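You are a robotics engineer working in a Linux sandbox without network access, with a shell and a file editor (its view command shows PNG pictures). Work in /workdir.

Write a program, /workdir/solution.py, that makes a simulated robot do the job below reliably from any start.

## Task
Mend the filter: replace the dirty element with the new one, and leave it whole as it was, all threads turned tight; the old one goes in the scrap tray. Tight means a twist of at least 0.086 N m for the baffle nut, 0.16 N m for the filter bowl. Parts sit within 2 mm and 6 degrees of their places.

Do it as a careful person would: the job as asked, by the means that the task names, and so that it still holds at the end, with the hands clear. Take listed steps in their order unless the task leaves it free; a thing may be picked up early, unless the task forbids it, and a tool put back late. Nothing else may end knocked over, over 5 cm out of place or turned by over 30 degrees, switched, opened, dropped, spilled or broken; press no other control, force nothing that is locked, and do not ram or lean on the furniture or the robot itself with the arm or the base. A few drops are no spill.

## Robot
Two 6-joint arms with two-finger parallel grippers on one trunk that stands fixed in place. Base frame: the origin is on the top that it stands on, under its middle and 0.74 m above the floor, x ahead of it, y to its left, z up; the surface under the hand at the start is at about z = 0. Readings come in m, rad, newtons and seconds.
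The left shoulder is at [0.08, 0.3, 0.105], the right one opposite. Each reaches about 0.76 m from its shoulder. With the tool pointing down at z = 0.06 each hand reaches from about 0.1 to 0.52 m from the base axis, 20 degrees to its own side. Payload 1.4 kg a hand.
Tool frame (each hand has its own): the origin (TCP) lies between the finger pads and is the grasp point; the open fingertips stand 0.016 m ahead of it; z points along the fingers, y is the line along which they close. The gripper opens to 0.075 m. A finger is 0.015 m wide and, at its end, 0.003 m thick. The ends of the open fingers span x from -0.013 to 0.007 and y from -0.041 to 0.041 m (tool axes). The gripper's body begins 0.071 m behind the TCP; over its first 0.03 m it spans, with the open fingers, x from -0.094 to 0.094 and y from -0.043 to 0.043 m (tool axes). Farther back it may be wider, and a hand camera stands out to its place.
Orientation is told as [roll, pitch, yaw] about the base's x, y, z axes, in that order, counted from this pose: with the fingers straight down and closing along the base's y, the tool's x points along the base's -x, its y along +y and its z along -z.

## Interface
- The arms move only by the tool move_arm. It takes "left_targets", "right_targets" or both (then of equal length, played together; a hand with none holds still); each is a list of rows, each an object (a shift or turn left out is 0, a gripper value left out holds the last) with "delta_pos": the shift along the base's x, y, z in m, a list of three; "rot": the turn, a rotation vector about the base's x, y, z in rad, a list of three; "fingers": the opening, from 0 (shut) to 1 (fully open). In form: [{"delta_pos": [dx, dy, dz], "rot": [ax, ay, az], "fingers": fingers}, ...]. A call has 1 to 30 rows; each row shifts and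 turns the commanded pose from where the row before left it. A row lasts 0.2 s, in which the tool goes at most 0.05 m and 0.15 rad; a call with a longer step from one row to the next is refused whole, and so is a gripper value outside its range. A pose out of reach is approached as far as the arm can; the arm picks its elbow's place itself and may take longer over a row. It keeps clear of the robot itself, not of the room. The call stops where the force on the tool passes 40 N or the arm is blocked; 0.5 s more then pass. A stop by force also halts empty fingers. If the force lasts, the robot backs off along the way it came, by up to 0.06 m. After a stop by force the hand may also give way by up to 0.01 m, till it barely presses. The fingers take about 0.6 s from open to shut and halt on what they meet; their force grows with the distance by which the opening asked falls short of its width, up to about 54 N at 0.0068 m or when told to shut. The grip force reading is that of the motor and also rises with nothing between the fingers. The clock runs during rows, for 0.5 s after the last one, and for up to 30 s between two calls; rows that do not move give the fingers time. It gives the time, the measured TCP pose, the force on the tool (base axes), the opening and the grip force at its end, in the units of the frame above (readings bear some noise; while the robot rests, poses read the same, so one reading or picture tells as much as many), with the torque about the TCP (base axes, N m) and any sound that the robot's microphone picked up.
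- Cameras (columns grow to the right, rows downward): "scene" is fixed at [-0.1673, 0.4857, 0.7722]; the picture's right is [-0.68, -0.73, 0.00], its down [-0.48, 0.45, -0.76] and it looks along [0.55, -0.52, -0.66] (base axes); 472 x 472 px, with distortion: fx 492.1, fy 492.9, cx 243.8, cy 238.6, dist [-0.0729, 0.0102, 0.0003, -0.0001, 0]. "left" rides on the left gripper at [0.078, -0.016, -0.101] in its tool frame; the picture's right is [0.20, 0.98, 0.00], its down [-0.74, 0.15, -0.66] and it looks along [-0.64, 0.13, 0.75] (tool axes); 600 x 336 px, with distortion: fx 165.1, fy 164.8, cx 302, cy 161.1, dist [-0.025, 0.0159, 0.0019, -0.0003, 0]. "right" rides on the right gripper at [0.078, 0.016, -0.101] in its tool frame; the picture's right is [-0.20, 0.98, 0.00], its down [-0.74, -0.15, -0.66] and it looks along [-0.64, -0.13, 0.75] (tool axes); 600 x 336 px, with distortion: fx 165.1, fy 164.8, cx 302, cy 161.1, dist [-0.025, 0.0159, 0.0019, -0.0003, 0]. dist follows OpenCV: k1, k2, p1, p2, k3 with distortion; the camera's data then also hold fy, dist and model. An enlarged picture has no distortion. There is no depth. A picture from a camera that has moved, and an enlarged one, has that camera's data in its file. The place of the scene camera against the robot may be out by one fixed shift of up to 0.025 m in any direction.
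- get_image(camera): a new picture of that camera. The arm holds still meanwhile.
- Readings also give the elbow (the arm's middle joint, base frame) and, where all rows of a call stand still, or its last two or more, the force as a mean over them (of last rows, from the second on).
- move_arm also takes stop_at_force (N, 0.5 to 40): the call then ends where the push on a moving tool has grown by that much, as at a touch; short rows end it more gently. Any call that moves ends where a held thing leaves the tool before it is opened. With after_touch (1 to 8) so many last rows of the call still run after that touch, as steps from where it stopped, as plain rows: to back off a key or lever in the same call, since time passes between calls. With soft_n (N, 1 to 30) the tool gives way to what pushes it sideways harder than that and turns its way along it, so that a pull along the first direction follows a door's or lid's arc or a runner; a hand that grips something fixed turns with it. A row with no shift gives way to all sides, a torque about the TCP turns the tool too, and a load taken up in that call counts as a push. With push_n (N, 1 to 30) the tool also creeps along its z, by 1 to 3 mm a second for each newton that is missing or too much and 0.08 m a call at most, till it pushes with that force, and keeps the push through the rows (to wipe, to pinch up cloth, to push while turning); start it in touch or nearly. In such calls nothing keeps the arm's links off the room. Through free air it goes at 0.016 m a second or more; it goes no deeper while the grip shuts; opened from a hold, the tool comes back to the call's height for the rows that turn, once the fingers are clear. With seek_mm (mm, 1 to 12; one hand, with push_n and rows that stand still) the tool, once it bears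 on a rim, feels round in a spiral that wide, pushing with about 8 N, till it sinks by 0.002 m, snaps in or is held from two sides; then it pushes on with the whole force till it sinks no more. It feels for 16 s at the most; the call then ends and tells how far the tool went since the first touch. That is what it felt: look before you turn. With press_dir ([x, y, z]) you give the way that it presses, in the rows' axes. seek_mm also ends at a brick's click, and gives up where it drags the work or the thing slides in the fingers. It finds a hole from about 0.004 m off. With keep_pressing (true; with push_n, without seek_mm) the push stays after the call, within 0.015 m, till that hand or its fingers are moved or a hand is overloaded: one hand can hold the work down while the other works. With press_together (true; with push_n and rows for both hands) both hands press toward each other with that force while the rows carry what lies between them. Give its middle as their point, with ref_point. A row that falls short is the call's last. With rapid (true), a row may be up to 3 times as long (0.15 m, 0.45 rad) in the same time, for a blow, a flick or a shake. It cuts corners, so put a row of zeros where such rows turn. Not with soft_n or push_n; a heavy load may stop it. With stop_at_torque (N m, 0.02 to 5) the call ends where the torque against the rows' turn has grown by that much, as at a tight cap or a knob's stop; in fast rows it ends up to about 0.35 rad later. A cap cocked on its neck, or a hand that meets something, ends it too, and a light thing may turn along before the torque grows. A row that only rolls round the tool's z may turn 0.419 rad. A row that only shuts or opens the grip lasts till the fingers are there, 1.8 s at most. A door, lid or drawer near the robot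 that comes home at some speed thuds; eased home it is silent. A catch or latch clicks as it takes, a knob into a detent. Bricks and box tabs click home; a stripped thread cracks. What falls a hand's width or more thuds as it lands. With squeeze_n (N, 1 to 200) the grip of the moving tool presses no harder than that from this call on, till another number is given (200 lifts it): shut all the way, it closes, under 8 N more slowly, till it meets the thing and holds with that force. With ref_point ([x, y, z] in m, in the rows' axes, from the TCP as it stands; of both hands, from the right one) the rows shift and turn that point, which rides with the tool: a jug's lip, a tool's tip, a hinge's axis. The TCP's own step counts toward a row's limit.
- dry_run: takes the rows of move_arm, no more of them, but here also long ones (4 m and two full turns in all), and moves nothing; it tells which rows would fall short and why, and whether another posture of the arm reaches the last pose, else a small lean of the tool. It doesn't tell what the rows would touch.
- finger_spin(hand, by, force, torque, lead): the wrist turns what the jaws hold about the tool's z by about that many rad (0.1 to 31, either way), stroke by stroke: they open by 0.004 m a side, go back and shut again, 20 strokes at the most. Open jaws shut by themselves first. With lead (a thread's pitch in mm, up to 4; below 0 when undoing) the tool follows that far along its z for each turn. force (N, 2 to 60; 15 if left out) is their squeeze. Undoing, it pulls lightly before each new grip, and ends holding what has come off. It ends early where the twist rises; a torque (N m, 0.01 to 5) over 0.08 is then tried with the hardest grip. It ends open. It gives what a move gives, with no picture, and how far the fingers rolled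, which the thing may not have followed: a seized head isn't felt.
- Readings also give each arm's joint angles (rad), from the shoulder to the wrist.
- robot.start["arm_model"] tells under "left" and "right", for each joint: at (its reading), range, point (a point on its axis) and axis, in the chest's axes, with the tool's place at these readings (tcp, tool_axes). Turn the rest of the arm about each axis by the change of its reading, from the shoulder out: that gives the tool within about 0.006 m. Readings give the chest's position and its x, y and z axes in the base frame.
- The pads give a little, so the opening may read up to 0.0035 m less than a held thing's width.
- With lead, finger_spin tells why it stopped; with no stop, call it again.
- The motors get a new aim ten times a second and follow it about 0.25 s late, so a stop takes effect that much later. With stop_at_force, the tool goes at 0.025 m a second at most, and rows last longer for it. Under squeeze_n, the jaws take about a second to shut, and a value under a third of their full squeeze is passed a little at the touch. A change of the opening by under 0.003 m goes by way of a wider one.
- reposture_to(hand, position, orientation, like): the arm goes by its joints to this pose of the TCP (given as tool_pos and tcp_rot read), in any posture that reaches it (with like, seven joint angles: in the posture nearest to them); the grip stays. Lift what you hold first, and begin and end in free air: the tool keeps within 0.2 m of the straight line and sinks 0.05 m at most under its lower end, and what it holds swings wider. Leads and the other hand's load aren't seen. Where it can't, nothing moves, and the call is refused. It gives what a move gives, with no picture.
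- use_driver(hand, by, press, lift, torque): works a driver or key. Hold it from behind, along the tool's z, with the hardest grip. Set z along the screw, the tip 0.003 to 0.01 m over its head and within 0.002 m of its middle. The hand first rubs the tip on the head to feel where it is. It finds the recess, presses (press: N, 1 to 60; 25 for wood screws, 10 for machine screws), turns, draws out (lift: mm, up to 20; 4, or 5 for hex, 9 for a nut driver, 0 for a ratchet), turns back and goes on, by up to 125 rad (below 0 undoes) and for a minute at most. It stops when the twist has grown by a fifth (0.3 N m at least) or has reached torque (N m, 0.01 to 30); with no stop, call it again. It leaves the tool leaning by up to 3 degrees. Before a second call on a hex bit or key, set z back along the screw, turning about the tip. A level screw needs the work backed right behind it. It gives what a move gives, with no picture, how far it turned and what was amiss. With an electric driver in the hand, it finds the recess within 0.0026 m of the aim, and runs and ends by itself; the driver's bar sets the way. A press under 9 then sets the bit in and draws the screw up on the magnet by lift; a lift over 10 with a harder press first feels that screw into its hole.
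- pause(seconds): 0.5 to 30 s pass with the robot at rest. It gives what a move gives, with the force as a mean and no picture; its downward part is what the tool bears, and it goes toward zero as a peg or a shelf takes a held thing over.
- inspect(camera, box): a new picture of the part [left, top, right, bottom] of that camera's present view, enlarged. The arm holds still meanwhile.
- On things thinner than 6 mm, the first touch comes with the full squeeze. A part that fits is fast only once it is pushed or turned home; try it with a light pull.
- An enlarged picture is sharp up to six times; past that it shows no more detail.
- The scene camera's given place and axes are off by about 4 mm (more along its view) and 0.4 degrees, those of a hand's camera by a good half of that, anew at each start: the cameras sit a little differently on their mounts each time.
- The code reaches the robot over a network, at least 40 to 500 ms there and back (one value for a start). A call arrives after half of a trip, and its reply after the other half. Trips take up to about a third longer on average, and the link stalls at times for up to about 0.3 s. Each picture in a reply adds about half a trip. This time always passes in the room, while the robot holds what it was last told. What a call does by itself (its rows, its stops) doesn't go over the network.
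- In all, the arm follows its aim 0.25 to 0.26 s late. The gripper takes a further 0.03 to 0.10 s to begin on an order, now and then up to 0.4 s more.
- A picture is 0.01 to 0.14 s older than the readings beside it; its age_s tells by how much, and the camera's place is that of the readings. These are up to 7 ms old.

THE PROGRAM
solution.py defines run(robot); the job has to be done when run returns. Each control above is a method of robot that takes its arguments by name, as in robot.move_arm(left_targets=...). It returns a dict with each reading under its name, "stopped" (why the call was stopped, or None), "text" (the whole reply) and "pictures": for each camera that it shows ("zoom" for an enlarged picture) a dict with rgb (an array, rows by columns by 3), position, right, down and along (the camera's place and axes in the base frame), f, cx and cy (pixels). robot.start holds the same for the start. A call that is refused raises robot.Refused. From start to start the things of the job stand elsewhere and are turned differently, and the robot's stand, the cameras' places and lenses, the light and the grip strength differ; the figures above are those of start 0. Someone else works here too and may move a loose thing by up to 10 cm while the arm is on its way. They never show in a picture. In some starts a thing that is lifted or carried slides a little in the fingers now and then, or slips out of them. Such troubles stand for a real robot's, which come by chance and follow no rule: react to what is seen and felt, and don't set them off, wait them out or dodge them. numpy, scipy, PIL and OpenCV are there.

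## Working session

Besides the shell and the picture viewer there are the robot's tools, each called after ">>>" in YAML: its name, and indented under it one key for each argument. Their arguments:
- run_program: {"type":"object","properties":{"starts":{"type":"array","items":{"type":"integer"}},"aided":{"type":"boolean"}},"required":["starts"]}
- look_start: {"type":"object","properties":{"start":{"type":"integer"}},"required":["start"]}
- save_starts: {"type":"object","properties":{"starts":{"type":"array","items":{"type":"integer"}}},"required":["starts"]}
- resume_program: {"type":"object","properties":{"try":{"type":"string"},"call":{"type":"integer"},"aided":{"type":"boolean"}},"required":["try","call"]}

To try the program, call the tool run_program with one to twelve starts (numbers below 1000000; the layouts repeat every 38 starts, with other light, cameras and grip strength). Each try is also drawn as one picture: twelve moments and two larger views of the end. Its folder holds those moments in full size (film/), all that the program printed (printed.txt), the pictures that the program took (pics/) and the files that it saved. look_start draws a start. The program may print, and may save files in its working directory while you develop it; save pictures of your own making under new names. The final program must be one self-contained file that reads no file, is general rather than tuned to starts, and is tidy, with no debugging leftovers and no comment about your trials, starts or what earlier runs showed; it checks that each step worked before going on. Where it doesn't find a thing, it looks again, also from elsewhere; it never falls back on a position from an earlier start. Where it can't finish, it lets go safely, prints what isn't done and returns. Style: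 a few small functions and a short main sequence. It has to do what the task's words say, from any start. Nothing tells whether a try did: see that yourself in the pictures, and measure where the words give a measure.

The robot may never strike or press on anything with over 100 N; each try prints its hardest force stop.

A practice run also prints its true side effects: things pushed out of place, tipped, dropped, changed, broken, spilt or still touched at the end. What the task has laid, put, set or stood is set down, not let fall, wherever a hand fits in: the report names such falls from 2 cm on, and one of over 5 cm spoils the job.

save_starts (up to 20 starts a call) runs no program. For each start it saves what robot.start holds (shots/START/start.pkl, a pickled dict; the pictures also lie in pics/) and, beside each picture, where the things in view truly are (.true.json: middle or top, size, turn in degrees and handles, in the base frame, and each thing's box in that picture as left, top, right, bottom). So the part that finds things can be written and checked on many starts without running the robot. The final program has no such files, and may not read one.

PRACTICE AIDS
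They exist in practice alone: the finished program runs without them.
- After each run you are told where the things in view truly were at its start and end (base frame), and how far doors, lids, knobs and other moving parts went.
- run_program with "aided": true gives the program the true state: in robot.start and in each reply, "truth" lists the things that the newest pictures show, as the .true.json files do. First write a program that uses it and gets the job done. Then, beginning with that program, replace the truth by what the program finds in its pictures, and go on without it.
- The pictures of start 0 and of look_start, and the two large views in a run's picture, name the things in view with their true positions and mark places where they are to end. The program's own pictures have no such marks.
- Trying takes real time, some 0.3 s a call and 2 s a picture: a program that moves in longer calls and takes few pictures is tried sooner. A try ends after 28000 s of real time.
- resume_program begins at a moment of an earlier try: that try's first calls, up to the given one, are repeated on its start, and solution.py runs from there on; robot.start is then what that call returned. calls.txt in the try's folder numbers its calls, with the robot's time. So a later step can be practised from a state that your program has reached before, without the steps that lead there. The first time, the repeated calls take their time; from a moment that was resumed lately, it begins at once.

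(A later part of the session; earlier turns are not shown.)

View /workdir/runs/044_start218/film.png

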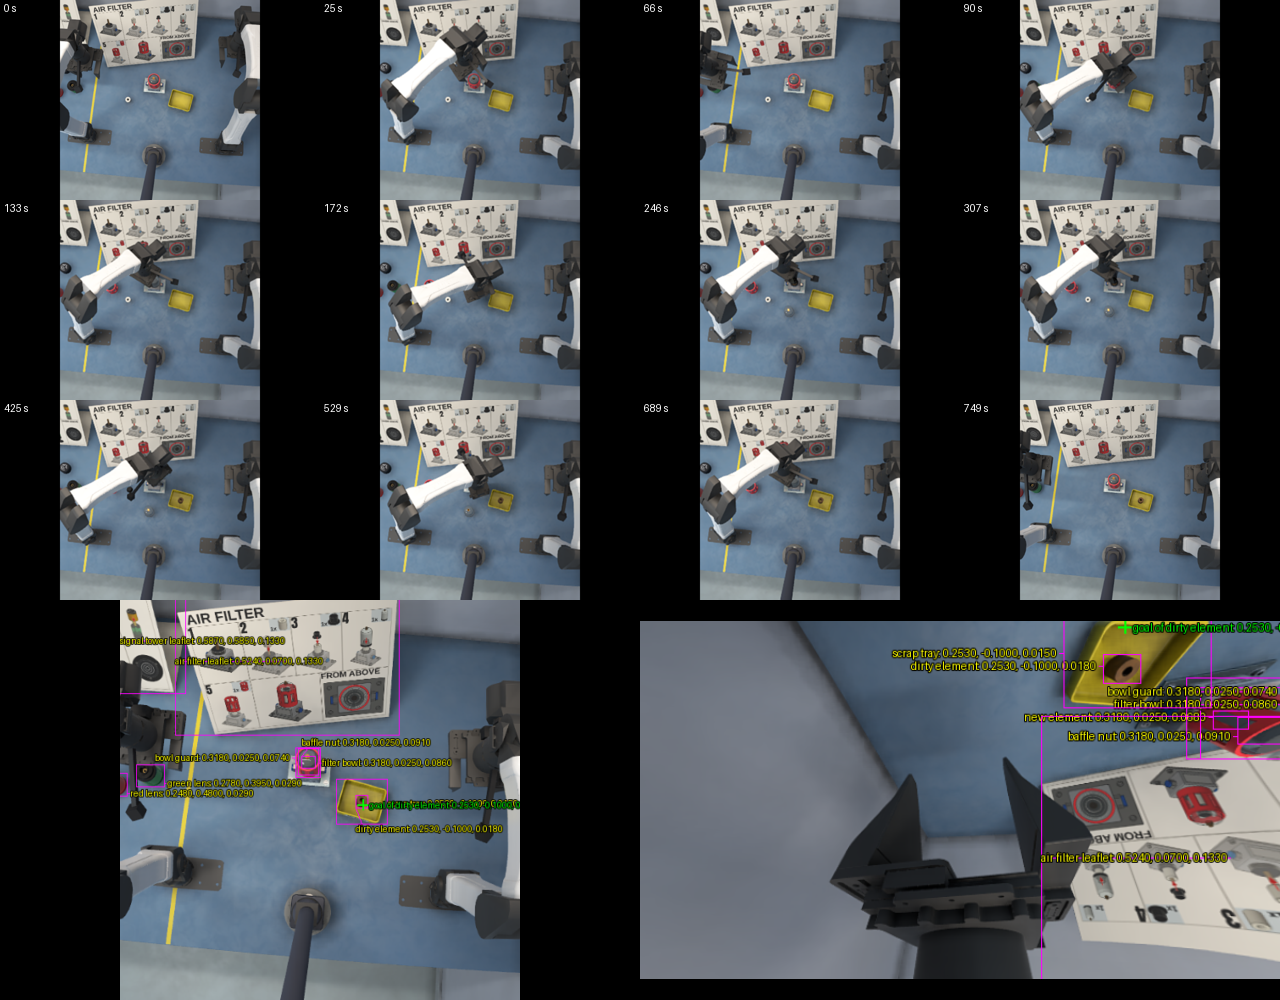

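>>> run_program:
  starts: [201,204,207,210,213,216,219,222,225,228,231,234]

```text
start 201: the program ran to its end; ended at 578 s after 380 calls; force stops 0; side effects: none; picture: runs/045_start201/film.png
truly, at the start (base frame, m): new element middle [0.209, -0.253, 0.014], turned -58.0 degrees; baffle nut middle [0.268, -0.375, 0.091], turned -90.0 degrees; filter bowl middle [0.268, -0.375, 0.086], turned -90.0 degrees; bowl guard middle [0.268, -0.375, 0.074], turned -90.0 degrees; dirty element middle [0.268, -0.375, 0.068], turned -90.0 degrees; scrap tray top [0.186, -0.456, 0.004], turned -62.0 degrees; air filter leaflet middle [0.446, -0.37, 0.133], turned -80.0 degrees; signal tower leaflet middle [0.537, 0.185, 0.133], turned -90.0 degrees; scrap tray middle [0.186, -0.456, 0.015], turned 118.0 degrees; buzzer middle [0.318, 0.06, 0.014], turned 90.0 degrees; red lens middle [0.198, 0.08, 0.029], turned 90.0 degrees; green lens middle [0.228, -0.005, 0.029], turned 90.0 degrees
truly, at the end (base frame, m): new element middle [0.268, -0.375, 0.068], turned -152.0 degrees; baffle nut middle [0.268, -0.375, 0.091], turned -67.0 degrees; filter bowl middle [0.268, -0.375, 0.086], turned 55.0 degrees; bowl guard middle [0.268, -0.375, 0.074], turned -92.0 degrees; dirty element middle [0.187, -0.462, 0.018], turned -39.0 degrees; scrap tray top [0.186, -0.457, 0.004], turned -62.0 degrees; air filter leaflet middle [0.446, -0.37, 0.133], turned -80.0 degrees; scrap tray middle [0.186, -0.457, 0.015], turned 118.0 degrees; red lens middle [0.198, 0.08, 0.029], turned 90.0 degrees; buzzer middle [0.318, 0.06, 0.014], turned 90.0 degrees; signal tower leaflet middle [0.537, 0.185, 0.133], turned -90.0 degrees; green lens middle [0.228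, -0.005, 0.029], turned 90.0 degrees
The filter is mended.

start 204: the program ran to its end; ended at 618 s after 397 calls; force stops 0; side effects: none; picture: runs/045_start204/film.png
truly, at the start (base frame, m): new element middle [0.193, 0.085, 0.014], turned -23.0 degrees; baffle nut middle [0.268, 0.075, 0.091], turned -90.0 degrees; filter bowl middle [0.268, 0.075, 0.086], turned -90.0 degrees; bowl guard middle [0.268, 0.075, 0.074], turned -90.0 degrees; dirty element middle [0.268, 0.075, 0.068], turned -90.0 degrees; scrap tray top [0.196, -0.049, 0.004], turned -8.0 degrees; air filter leaflet middle [0.511, 0.159, 0.133], turned -88.0 degrees; green lens middle [0.228, 0.445, 0.029], turned 90.0 degrees; buzzer middle [0.318, 0.51, 0.014], turned 90.0 degrees; red lens middle [0.198, 0.53, 0.029], turned 90.0 degrees; scrap tray middle [0.196, -0.049, 0.015], turned 172.0 degrees; signal tower leaflet middle [0.537, 0.635, 0.133], turned -90.0 degrees
truly, at the end (base frame, m): new element middle [0.268, 0.075, 0.068], turned -58.0 degrees; baffle nut middle [0.268, 0.075, 0.091], turned -64.0 degrees; filter bowl middle [0.268, 0.075, 0.086], turned 60.0 degrees; bowl guard middle [0.268, 0.075, 0.074], turned -90.0 degrees; dirty element middle [0.195, -0.052, 0.018], turned -147.0 degrees; green lens middle [0.228, 0.445, 0.029], turned 90.0 degrees; buzzer middle [0.318, 0.51, 0.014], turned 90.0 degrees; red lens middle [0.198, 0.53, 0.029], turned 90.0 degrees; air filter leaflet middle [0.511, 0.159, 0.133], turned -88.0 degrees; scrap tray middle [0.196, -0.049, 0.015], turned 172.0 degrees; signal tower leaflet middle [0.537, 0.635, 0.133], turned -90.0 degrees
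The filter is mended.

start 207: the program ran to its end; ended at 559 s after 382 calls; force stops 0; side effects: none; picture: runs/045_start207/film.png
truly, at the start (base frame, m): new element middle [0.374, 0.102, 0.014], turned 51.0 degrees; baffle nut middle [0.268, 0.075, 0.091], turned -90.0 degrees; filter bowl middle [0.268, 0.075, 0.086], turned -90.0 degrees; bowl guard middle [0.268, 0.075, 0.074], turned -90.0 degrees; scrap tray top [0.26, -0.061, 0.004], turned -4.0 degrees; buzzer middle [0.318, 0.51, 0.014], turned 90.0 degrees; air filter leaflet middle [0.517, 0.052, 0.133], turned -88.0 degrees; scrap tray middle [0.26, -0.061, 0.015], turned 176.0 degrees; signal tower leaflet middle [0.537, 0.635, 0.133], turned -90.0 degrees
truly, at the end (base frame, m): new element middle [0.268, 0.074, 0.068], turned 79.0 degrees; baffle nut middle [0.268, 0.075, 0.091], turned -47.0 degrees; filter bowl middle [0.268, 0.075, 0.086], turned 57.0 degrees; bowl guard middle [0.268, 0.075, 0.074], turned -90.0 degrees; dirty element middle [0.259, -0.061, 0.018], turned -147.0 degrees; scrap tray top [0.26, -0.061, 0.004], turned -4.0 degrees; scrap tray middle [0.26, -0.061, 0.015], turned 176.0 degrees; air filter leaflet middle [0.517, 0.052, 0.133], turned -88.0 degrees
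The filter is mended.

start 210: the program ran to its end; ended at 686 s after 449 calls; force stops 0; side effects: none; picture: runs/045_start210/film.png
truly, at the start (base frame, m): new element middle [0.213, -0.182, 0.014], turned -111.0 degrees; baffle nut middle [0.218, -0.325, 0.091], turned -90.0 degrees; filter bowl middle [0.218, -0.325, 0.086], turned -90.0 degrees; bowl guard middle [0.218, -0.325, 0.074], turned -90.0 degrees; dirty element middle [0.218, -0.325, 0.068], turned -90.0 degrees; scrap tray top [0.171, -0.496, 0.004], turned 79.0 degrees; signal tower leaflet middle [0.487, 0.235, 0.133], turned -90.0 degrees; air filter leaflet middle [0.431, -0.242, 0.133], turned -79.0 degrees; buzzer middle [0.268, 0.11, 0.014], turned 90.0 degrees; scrap tray middle [0.171, -0.496, 0.015], turned -101.0 degrees; red lens middle [0.148, 0.13, 0.029], turned 90.0 degrees; green lens middle [0.178, 0.045, 0.029], turned 90.0 degrees
truly, at the end (base frame, m): new element middle [0.218, -0.325, 0.068], turned 162.0 degrees; baffle nut middle [0.218, -0.325, 0.091], turned -105.0 degrees; filter bowl middle [0.218, -0.325, 0.086], turned 57.0 degrees; bowl guard middle [0.218, -0.325, 0.074], turned -90.0 degrees; dirty element middle [0.171, -0.495, 0.018], turned -134.0 degrees; scrap tray top [0.171, -0.496, 0.004], turned 79.0 degrees; air filter leaflet middle [0.431, -0.242, 0.133], turned -79.0 degrees; signal tower leaflet middle [0.487, 0.235, 0.133], turned -90.0 degrees; red lens middle [0.148, 0.13, 0.029], turned 90.0 degrees; buzzer middle [0.268, 0.11, 0.014], turned 90.0 degrees; scrap tray middle [0.171, -0.496, 0.015], turned -101.0 degrees; green lens middle [0.178, 0.045, 0.029], turned 90.0 degrees
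Setback with the baffle nut: the baffle nut is not in the fingers as it should be
Setback with the baffle nut: the baffle nut is not in the fingers as it should be
The filter is mended.

start 213: the program ran to its end; ended at 578 s after 384 calls; force stops 0; side effects: none; picture: runs/045_start213/film.png
truly, at the start (base frame, m): new element middle [0.276, -0.464, 0.014], turned -5.0 degrees; baffle nut middle [0.268, -0.325, 0.091], turned -90.0 degrees; filter bowl middle [0.268, -0.325, 0.086], turned -90.0 degrees; bowl guard middle [0.268, -0.325, 0.074], turned -90.0 degrees; dirty element middle [0.268, -0.325, 0.068], turned -90.0 degrees; air filter leaflet middle [0.483, -0.277, 0.133], turned -92.0 degrees; signal tower leaflet middle [0.537, 0.235, 0.133], turned -90.0 degrees; buzzer middle [0.318, 0.11, 0.014], turned 90.0 degrees; red lens middle [0.198, 0.13, 0.029], turned 90.0 degrees; green lens middle [0.228, 0.045, 0.029], turned 90.0 degrees; scrap tray middle [0.162, -0.455, 0.015], turned -86.0 degrees
truly, at the end (base frame, m): new element middle [0.268, -0.325, 0.068], turned 25.0 degrees; baffle nut middle [0.268, -0.325, 0.091], turned -61.0 degrees; filter bowl middle [0.268, -0.325, 0.086], turned 41.0 degrees; bowl guard middle [0.268, -0.325, 0.074], turned -90.0 degrees; dirty element middle [0.161, -0.451, 0.018], turned -80.0 degrees; scrap tray top [0.162, -0.456, 0.004], turned 94.0 degrees; red lens middle [0.198, 0.13, 0.029], turned 90.0 degrees; air filter leaflet middle [0.483, -0.277, 0.133], turned -92.0 degrees; scrap tray middle [0.162, -0.456, 0.015], turned -86.0 degrees; buzzer middle [0.318, 0.11, 0.014], turned 90.0 degrees; green lens middle [0.228, 0.045, 0.029], turned 90.0 degrees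; signal tower leaflet middle [0.537, 0.235, 0.133], turned -90.0 degrees
The filter is mended.

start 216: the program ran to its end; ended at 613 s after 381 calls; force stops 0; side effects: none; picture: runs/045_start216/film.png
truly, at the start (base frame, m): new element middle [0.335, 0.067, 0.014], turned -123.0 degrees; baffle nut middle [0.318, -0.075, 0.091], turned -90.0 degrees; filter bowl middle [0.318, -0.075, 0.086], turned -90.0 degrees; bowl guard middle [0.318, -0.075, 0.074], turned -90.0 degrees; dirty element middle [0.318, -0.075, 0.068], turned -90.0 degrees; scrap tray top [0.181, -0.079, 0.004], turned 152.0 degrees; buzzer middle [0.368, 0.36, 0.014], turned 90.0 degrees; green lens middle [0.278, 0.295, 0.029], turned 90.0 degrees; red lens middle [0.248, 0.38, 0.029], turned 90.0 degrees; signal tower leaflet middle [0.587, 0.485, 0.133], turned -90.0 degrees; air filter leaflet middle [0.526, -0.048, 0.133], turned -74.0 degrees; scrap tray middle [0.181, -0.079, 0.015], turned -28.0 degrees
truly, at the end (base frame, m): new element middle [0.318, -0.075, 0.068], turned -93.0 degrees; baffle nut middle [0.318, -0.075, 0.091], turned -67.0 degrees; filter bowl middle [0.318, -0.075, 0.086], turned 52.0 degrees; bowl guard middle [0.318, -0.075, 0.074], turned -90.0 degrees; dirty element middle [0.183, -0.08, 0.018], turned -69.0 degrees; scrap tray top [0.181, -0.079, 0.004], turned 152.0 degrees; green lens middle [0.278, 0.295, 0.029], turned 90.0 degrees; red lens middle [0.248, 0.38, 0.029], turned 90.0 degrees; buzzer middle [0.368, 0.36, 0.014], turned 90.0 degrees; scrap tray middle [0.181, -0.079, 0.015], turned -28.0 degrees; air filter leaflet middle [0.526, -0.048, 0.133], turned -74.0 degrees; signal tower leaflet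 middle [0.587, 0.485, 0.133], turned -90.0 degrees
The filter is mended.

start 219: the program ran to its end; ended at 618 s after 374 calls; force stops 0; side effects: none; picture: runs/045_start219/film.png
truly, at the start (base frame, m): new element middle [0.126, -0.127, 0.014], turned 143.0 degrees; baffle nut middle [0.218, -0.325, 0.091], turned -90.0 degrees; filter bowl middle [0.218, -0.325, 0.086], turned -90.0 degrees; bowl guard middle [0.218, -0.325, 0.074], turned -90.0 degrees; dirty element middle [0.218, -0.325, 0.068], turned -90.0 degrees; scrap tray top [0.303, -0.34, 0.004], turned -101.0 degrees; signal tower leaflet middle [0.487, 0.235, 0.133], turned -90.0 degrees; scrap tray middle [0.303, -0.34, 0.015], turned 79.0 degrees; air filter leaflet middle [0.47, -0.303, 0.133], turned -88.0 degrees; buzzer middle [0.268, 0.11, 0.014], turned 90.0 degrees; red lens middle [0.148, 0.13, 0.029], turned 90.0 degrees; green lens middle [0.178, 0.045, 0.029], turned 90.0 degrees
truly, at the end (base frame, m): new element middle [0.218, -0.325, 0.068], turned 132.0 degrees; baffle nut middle [0.218, -0.325, 0.091], turned -61.0 degrees; filter bowl middle [0.218, -0.325, 0.086], turned 56.0 degrees; bowl guard middle [0.218, -0.325, 0.074], turned -89.0 degrees; dirty element middle [0.294, -0.338, 0.018], turned -38.0 degrees; scrap tray top [0.303, -0.34, 0.004], turned -101.0 degrees; scrap tray middle [0.303, -0.34, 0.015], turned 79.0 degrees; air filter leaflet middle [0.47, -0.303, 0.133], turned -88.0 degrees; signal tower leaflet middle [0.487, 0.235, 0.133], turned -90.0 degrees; red lens middle [0.148, 0.13, 0.029], turned 90.0 degrees; buzzer middle [0.268, 0.11, 0.014], turned 90.0 degrees; green lens middle [0.178, 0.045, 0.029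], turned 90.0 degrees
The filter is mended.

start 222: the program ran to its end; ended at 579 s after 356 calls; force stops 0; side effects: none; picture: runs/045_start222/film.png
truly, at the start (base frame, m): new element middle [0.353, -0.418, 0.014], turned 111.0 degrees; baffle nut middle [0.368, -0.325, 0.091], turned -90.0 degrees; filter bowl middle [0.368, -0.325, 0.086], turned -90.0 degrees; bowl guard middle [0.368, -0.325, 0.074], turned -90.0 degrees; scrap tray top [0.321, -0.177, 0.004], turned 3.0 degrees; air filter leaflet middle [0.528, -0.273, 0.133], turned -96.0 degrees; scrap tray middle [0.321, -0.177, 0.015], turned -177.0 degrees; red lens middle [0.298, 0.13, 0.029], turned 90.0 degrees; buzzer middle [0.418, 0.11, 0.014], turned 90.0 degrees; signal tower leaflet middle [0.637, 0.235, 0.133], turned -90.0 degrees; green lens middle [0.328, 0.045, 0.029], turned 90.0 degrees
truly, at the end (base frame, m): new element middle [0.369, -0.325, 0.068], turned 170.0 degrees; baffle nut middle [0.368, -0.325, 0.091], turned -60.0 degrees; filter bowl middle [0.368, -0.325, 0.086], turned 56.0 degrees; bowl guard middle [0.368, -0.325, 0.074], turned -90.0 degrees; dirty element middle [0.322, -0.166, 0.018], turned 10.0 degrees; scrap tray top [0.321, -0.177, 0.004], turned 3.0 degrees; scrap tray middle [0.321, -0.177, 0.015], turned -177.0 degrees; red lens middle [0.298, 0.13, 0.029], turned 90.0 degrees; air filter leaflet middle [0.528, -0.273, 0.133], turned -96.0 degrees; buzzer middle [0.418, 0.11, 0.014], turned 90.0 degrees; green lens middle [0.328, 0.045, 0.029], turned 90.0 degrees; signal tower leaflet middle [0.637, 0.235, 0.133], turned -90.0 degrees
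The filter is mended.

start 225: the program ran to its end; ended at 628 s after 368 calls; force stops 0; side effects: none; picture: runs/045_start225/film.png
truly, at the start (base frame, m): new element middle [0.26, 0.121, 0.014], turned -85.0 degrees; baffle nut middle [0.318, 0.025, 0.091], turned -90.0 degrees; filter bowl middle [0.318, 0.025, 0.086], turned -90.0 degrees; bowl guard middle [0.318, 0.025, 0.074], turned -90.0 degrees; dirty element middle [0.318, 0.025, 0.068], turned -90.0 degrees; scrap tray top [0.229, -0.078, 0.004], turned 69.0 degrees; green lens middle [0.278, 0.395, 0.029], turned 90.0 degrees; buzzer middle [0.368, 0.46, 0.014], turned 90.0 degrees; red lens middle [0.248, 0.48, 0.029], turned 90.0 degrees; scrap tray middle [0.229, -0.078, 0.015], turned -111.0 degrees; air filter leaflet middle [0.524, -0.015, 0.133], turned -89.0 degrees; signal tower leaflet middle [0.587, 0.585, 0.133], turned -90.0 degrees
truly, at the end (base frame, m): new element middle [0.318, 0.025, 0.068], turned -63.0 degrees; baffle nut middle [0.318, 0.025, 0.091], turned -60.0 degrees; filter bowl middle [0.318, 0.025, 0.086], turned 47.0 degrees; bowl guard middle [0.318, 0.025, 0.074], turned -89.0 degrees; dirty element middle [0.23, -0.08, 0.018], turned -65.0 degrees; scrap tray top [0.229, -0.078, 0.004], turned 69.0 degrees; green lens middle [0.278, 0.395, 0.029], turned 90.0 degrees; red lens middle [0.248, 0.48, 0.029], turned 90.0 degrees; scrap tray middle [0.229, -0.078, 0.015], turned -111.0 degrees; air filter leaflet middle [0.524, -0.015, 0.133], turned -89.0 degrees; signal tower leaflet middle [0.587, 0.585, 0.133], turned -90.0 degrees
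The filter is mended.

start 228: the program ran to its end; ended at 640 s after 451 calls; force stops 0; side effects: none; picture: runs/045_start228/film.png
truly, at the start (base frame, m): new element middle [0.228, 0.089, 0.014], turned 23.0 degrees; baffle nut middle [0.368, 0.075, 0.091], turned -90.0 degrees; filter bowl middle [0.368, 0.075, 0.086], turned -90.0 degrees; bowl guard middle [0.368, 0.075, 0.074], turned -90.0 degrees; dirty element middle [0.368, 0.075, 0.068], turned -90.0 degrees; scrap tray top [0.338, -0.125, 0.004], turned 97.0 degrees; green lens middle [0.328, 0.445, 0.029], turned 90.0 degrees; air filter leaflet middle [0.555, 0.179, 0.133], turned -83.0 degrees; scrap tray middle [0.338, -0.125, 0.015], turned -83.0 degrees; buzzer middle [0.418, 0.51, 0.014], turned 90.0 degrees; red lens middle [0.298, 0.53, 0.029], turned 90.0 degrees; signal tower leaflet middle [0.637, 0.635, 0.133], turned -90.0 degrees
truly, at the end (base frame, m): new element middle [0.368, 0.075, 0.068], turned -12.0 degrees; baffle nut middle [0.368, 0.075, 0.091], turned -66.0 degrees; filter bowl middle [0.368, 0.075, 0.086], turned 59.0 degrees; bowl guard middle [0.368, 0.075, 0.074], turned -89.0 degrees; dirty element middle [0.338, -0.125, 0.018], turned -50.0 degrees; scrap tray top [0.338, -0.125, 0.004], turned 97.0 degrees; scrap tray middle [0.338, -0.125, 0.015], turned -83.0 degrees; red lens middle [0.298, 0.53, 0.029], turned 90.0 degrees; air filter leaflet middle [0.555, 0.179, 0.133], turned -83.0 degrees
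Setback with the dirty element: the dirty element touches down too early
Setback with the baffle nut: the baffle nut is not in the fingers as it should be
The filter is mended.

start 231: the program ran to its end; ended at 649 s after 351 calls; force stops 0; side effects: none; picture: runs/045_start231/film.png
truly, at the start (base frame, m): new element middle [0.253, -0.21, 0.014], turned 12.0 degrees; baffle nut middle [0.368, -0.325, 0.091], turned -90.0 degrees; filter bowl middle [0.368, -0.325, 0.086], turned -90.0 degrees; bowl guard middle [0.368, -0.325, 0.074], turned -90.0 degrees; scrap tray top [0.293, -0.433, 0.004], turned 117.0 degrees; air filter leaflet middle [0.571, -0.319, 0.133], turned -108.0 degrees; scrap tray middle [0.293, -0.433, 0.015], turned -63.0 degrees; red lens middle [0.298, 0.13, 0.029], turned 90.0 degrees; buzzer middle [0.418, 0.11, 0.014], turned 90.0 degrees; signal tower leaflet middle [0.637, 0.235, 0.133], turned -90.0 degrees; green lens middle [0.328, 0.045, 0.029], turned 90.0 degrees
truly, at the end (base frame, m): new element middle [0.368, -0.325, 0.068], turned -17.0 degrees; baffle nut middle [0.368, -0.325, 0.091], turned -61.0 degrees; filter bowl middle [0.368, -0.325, 0.086], turned 56.0 degrees; bowl guard middle [0.368, -0.325, 0.074], turned -90.0 degrees; dirty element middle [0.293, -0.432, 0.018], turned -81.0 degrees; scrap tray top [0.293, -0.433, 0.004], turned 117.0 degrees; scrap tray middle [0.293, -0.433, 0.015], turned -63.0 degrees; red lens middle [0.298, 0.13, 0.029], turned 90.0 degrees; buzzer middle [0.418, 0.11, 0.014], turned 90.0 degrees; green lens middle [0.328, 0.045, 0.029], turned 90.0 degrees; air filter leaflet middle [0.571, -0.319, 0.133], turned -108.0 degrees; signal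 tower leaflet middle [0.637, 0.235, 0.133], turned -90.0 degrees
The filter is mended.

start 234: the program ran to its end; ended at 652 s after 374 calls; force stops 0; side effects: none; picture: runs/045_start234/film.png
truly, at the start (base frame, m): new element middle [0.099, 0.078, 0.014], turned -36.0 degrees; baffle nut middle [0.368, 0.075, 0.091], turned -90.0 degrees; filter bowl middle [0.368, 0.075, 0.086], turned -90.0 degrees; bowl guard middle [0.368, 0.075, 0.074], turned -90.0 degrees; dirty element middle [0.368, 0.075, 0.068], turned -90.0 degrees; scrap tray top [0.381, -0.04, 0.004], turned 68.0 degrees; green lens middle [0.328, 0.445, 0.029], turned 90.0 degrees; buzzer middle [0.418, 0.51, 0.014], turned 90.0 degrees; air filter leaflet middle [0.596, 0.124, 0.133], turned -95.0 degrees; red lens middle [0.298, 0.53, 0.029], turned 90.0 degrees; scrap tray middle [0.381, -0.04, 0.015], turned -112.0 degrees; signal tower leaflet middle [0.637, 0.635, 0.133], turned -90.0 degrees
truly, at the end (base frame, m): new element middle [0.369, 0.075, 0.068], turned -3.0 degrees; baffle nut middle [0.368, 0.075, 0.091], turned -56.0 degrees; filter bowl middle [0.368, 0.075, 0.086], turned 57.0 degrees; bowl guard middle [0.368, 0.075, 0.074], turned -87.0 degrees; dirty element middle [0.386, -0.041, 0.018], turned -84.0 degrees; scrap tray top [0.381, -0.04, 0.004], turned 68.0 degrees; green lens middle [0.328, 0.445, 0.029], turned 90.0 degrees; red lens middle [0.298, 0.53, 0.029], turned 90.0 degrees; buzzer middle [0.418, 0.51, 0.014], turned 90.0 degrees; scrap tray middle [0.381, -0.04, 0.015], turned -112.0 degrees; air filter leaflet middle [0.596, 0.124, 0.133], turned -95.0 degrees
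The filter is mended.
```

```bash
cd /workdir && cmp job.py solution.py && echo same && wc -l solution.py && ls runs | tail -30 && for s in 210 228; do echo "=== $s"; ls runs/045_start$s; cat runs/045_start$s/printed.txt; done
```

```text
same
1314 solution.py
042_start24
042_start27
042_start28
042_start29
042_start32
043_start23
044_start200
044_start203
044_start206
044_start209
044_start212
044_start215
044_start218
044_start221
044_start224
044_start227
044_start230
044_start233
045_start201
045_start204
045_start207
045_start210
045_start213
045_start216
045_start219
045_start222
045_start225
045_start228
045_start231
045_start234
=== 210
calls.txt
film
film.png
pics
printed.txt
solution.py
Setback with the baffle nut: the baffle nut is not in the fingers as it should be
Setback with the baffle nut: the baffle nut is not in the fingers as it should be
The filter is mended.
=== 228
calls.txt
film
film.png
pics
printed.txt
solution.py
Setback with the dirty element: the dirty element touches down too early
Setback with the baffle nut: the baffle nut is not in the fingers as it should be
The filter is mended.
```

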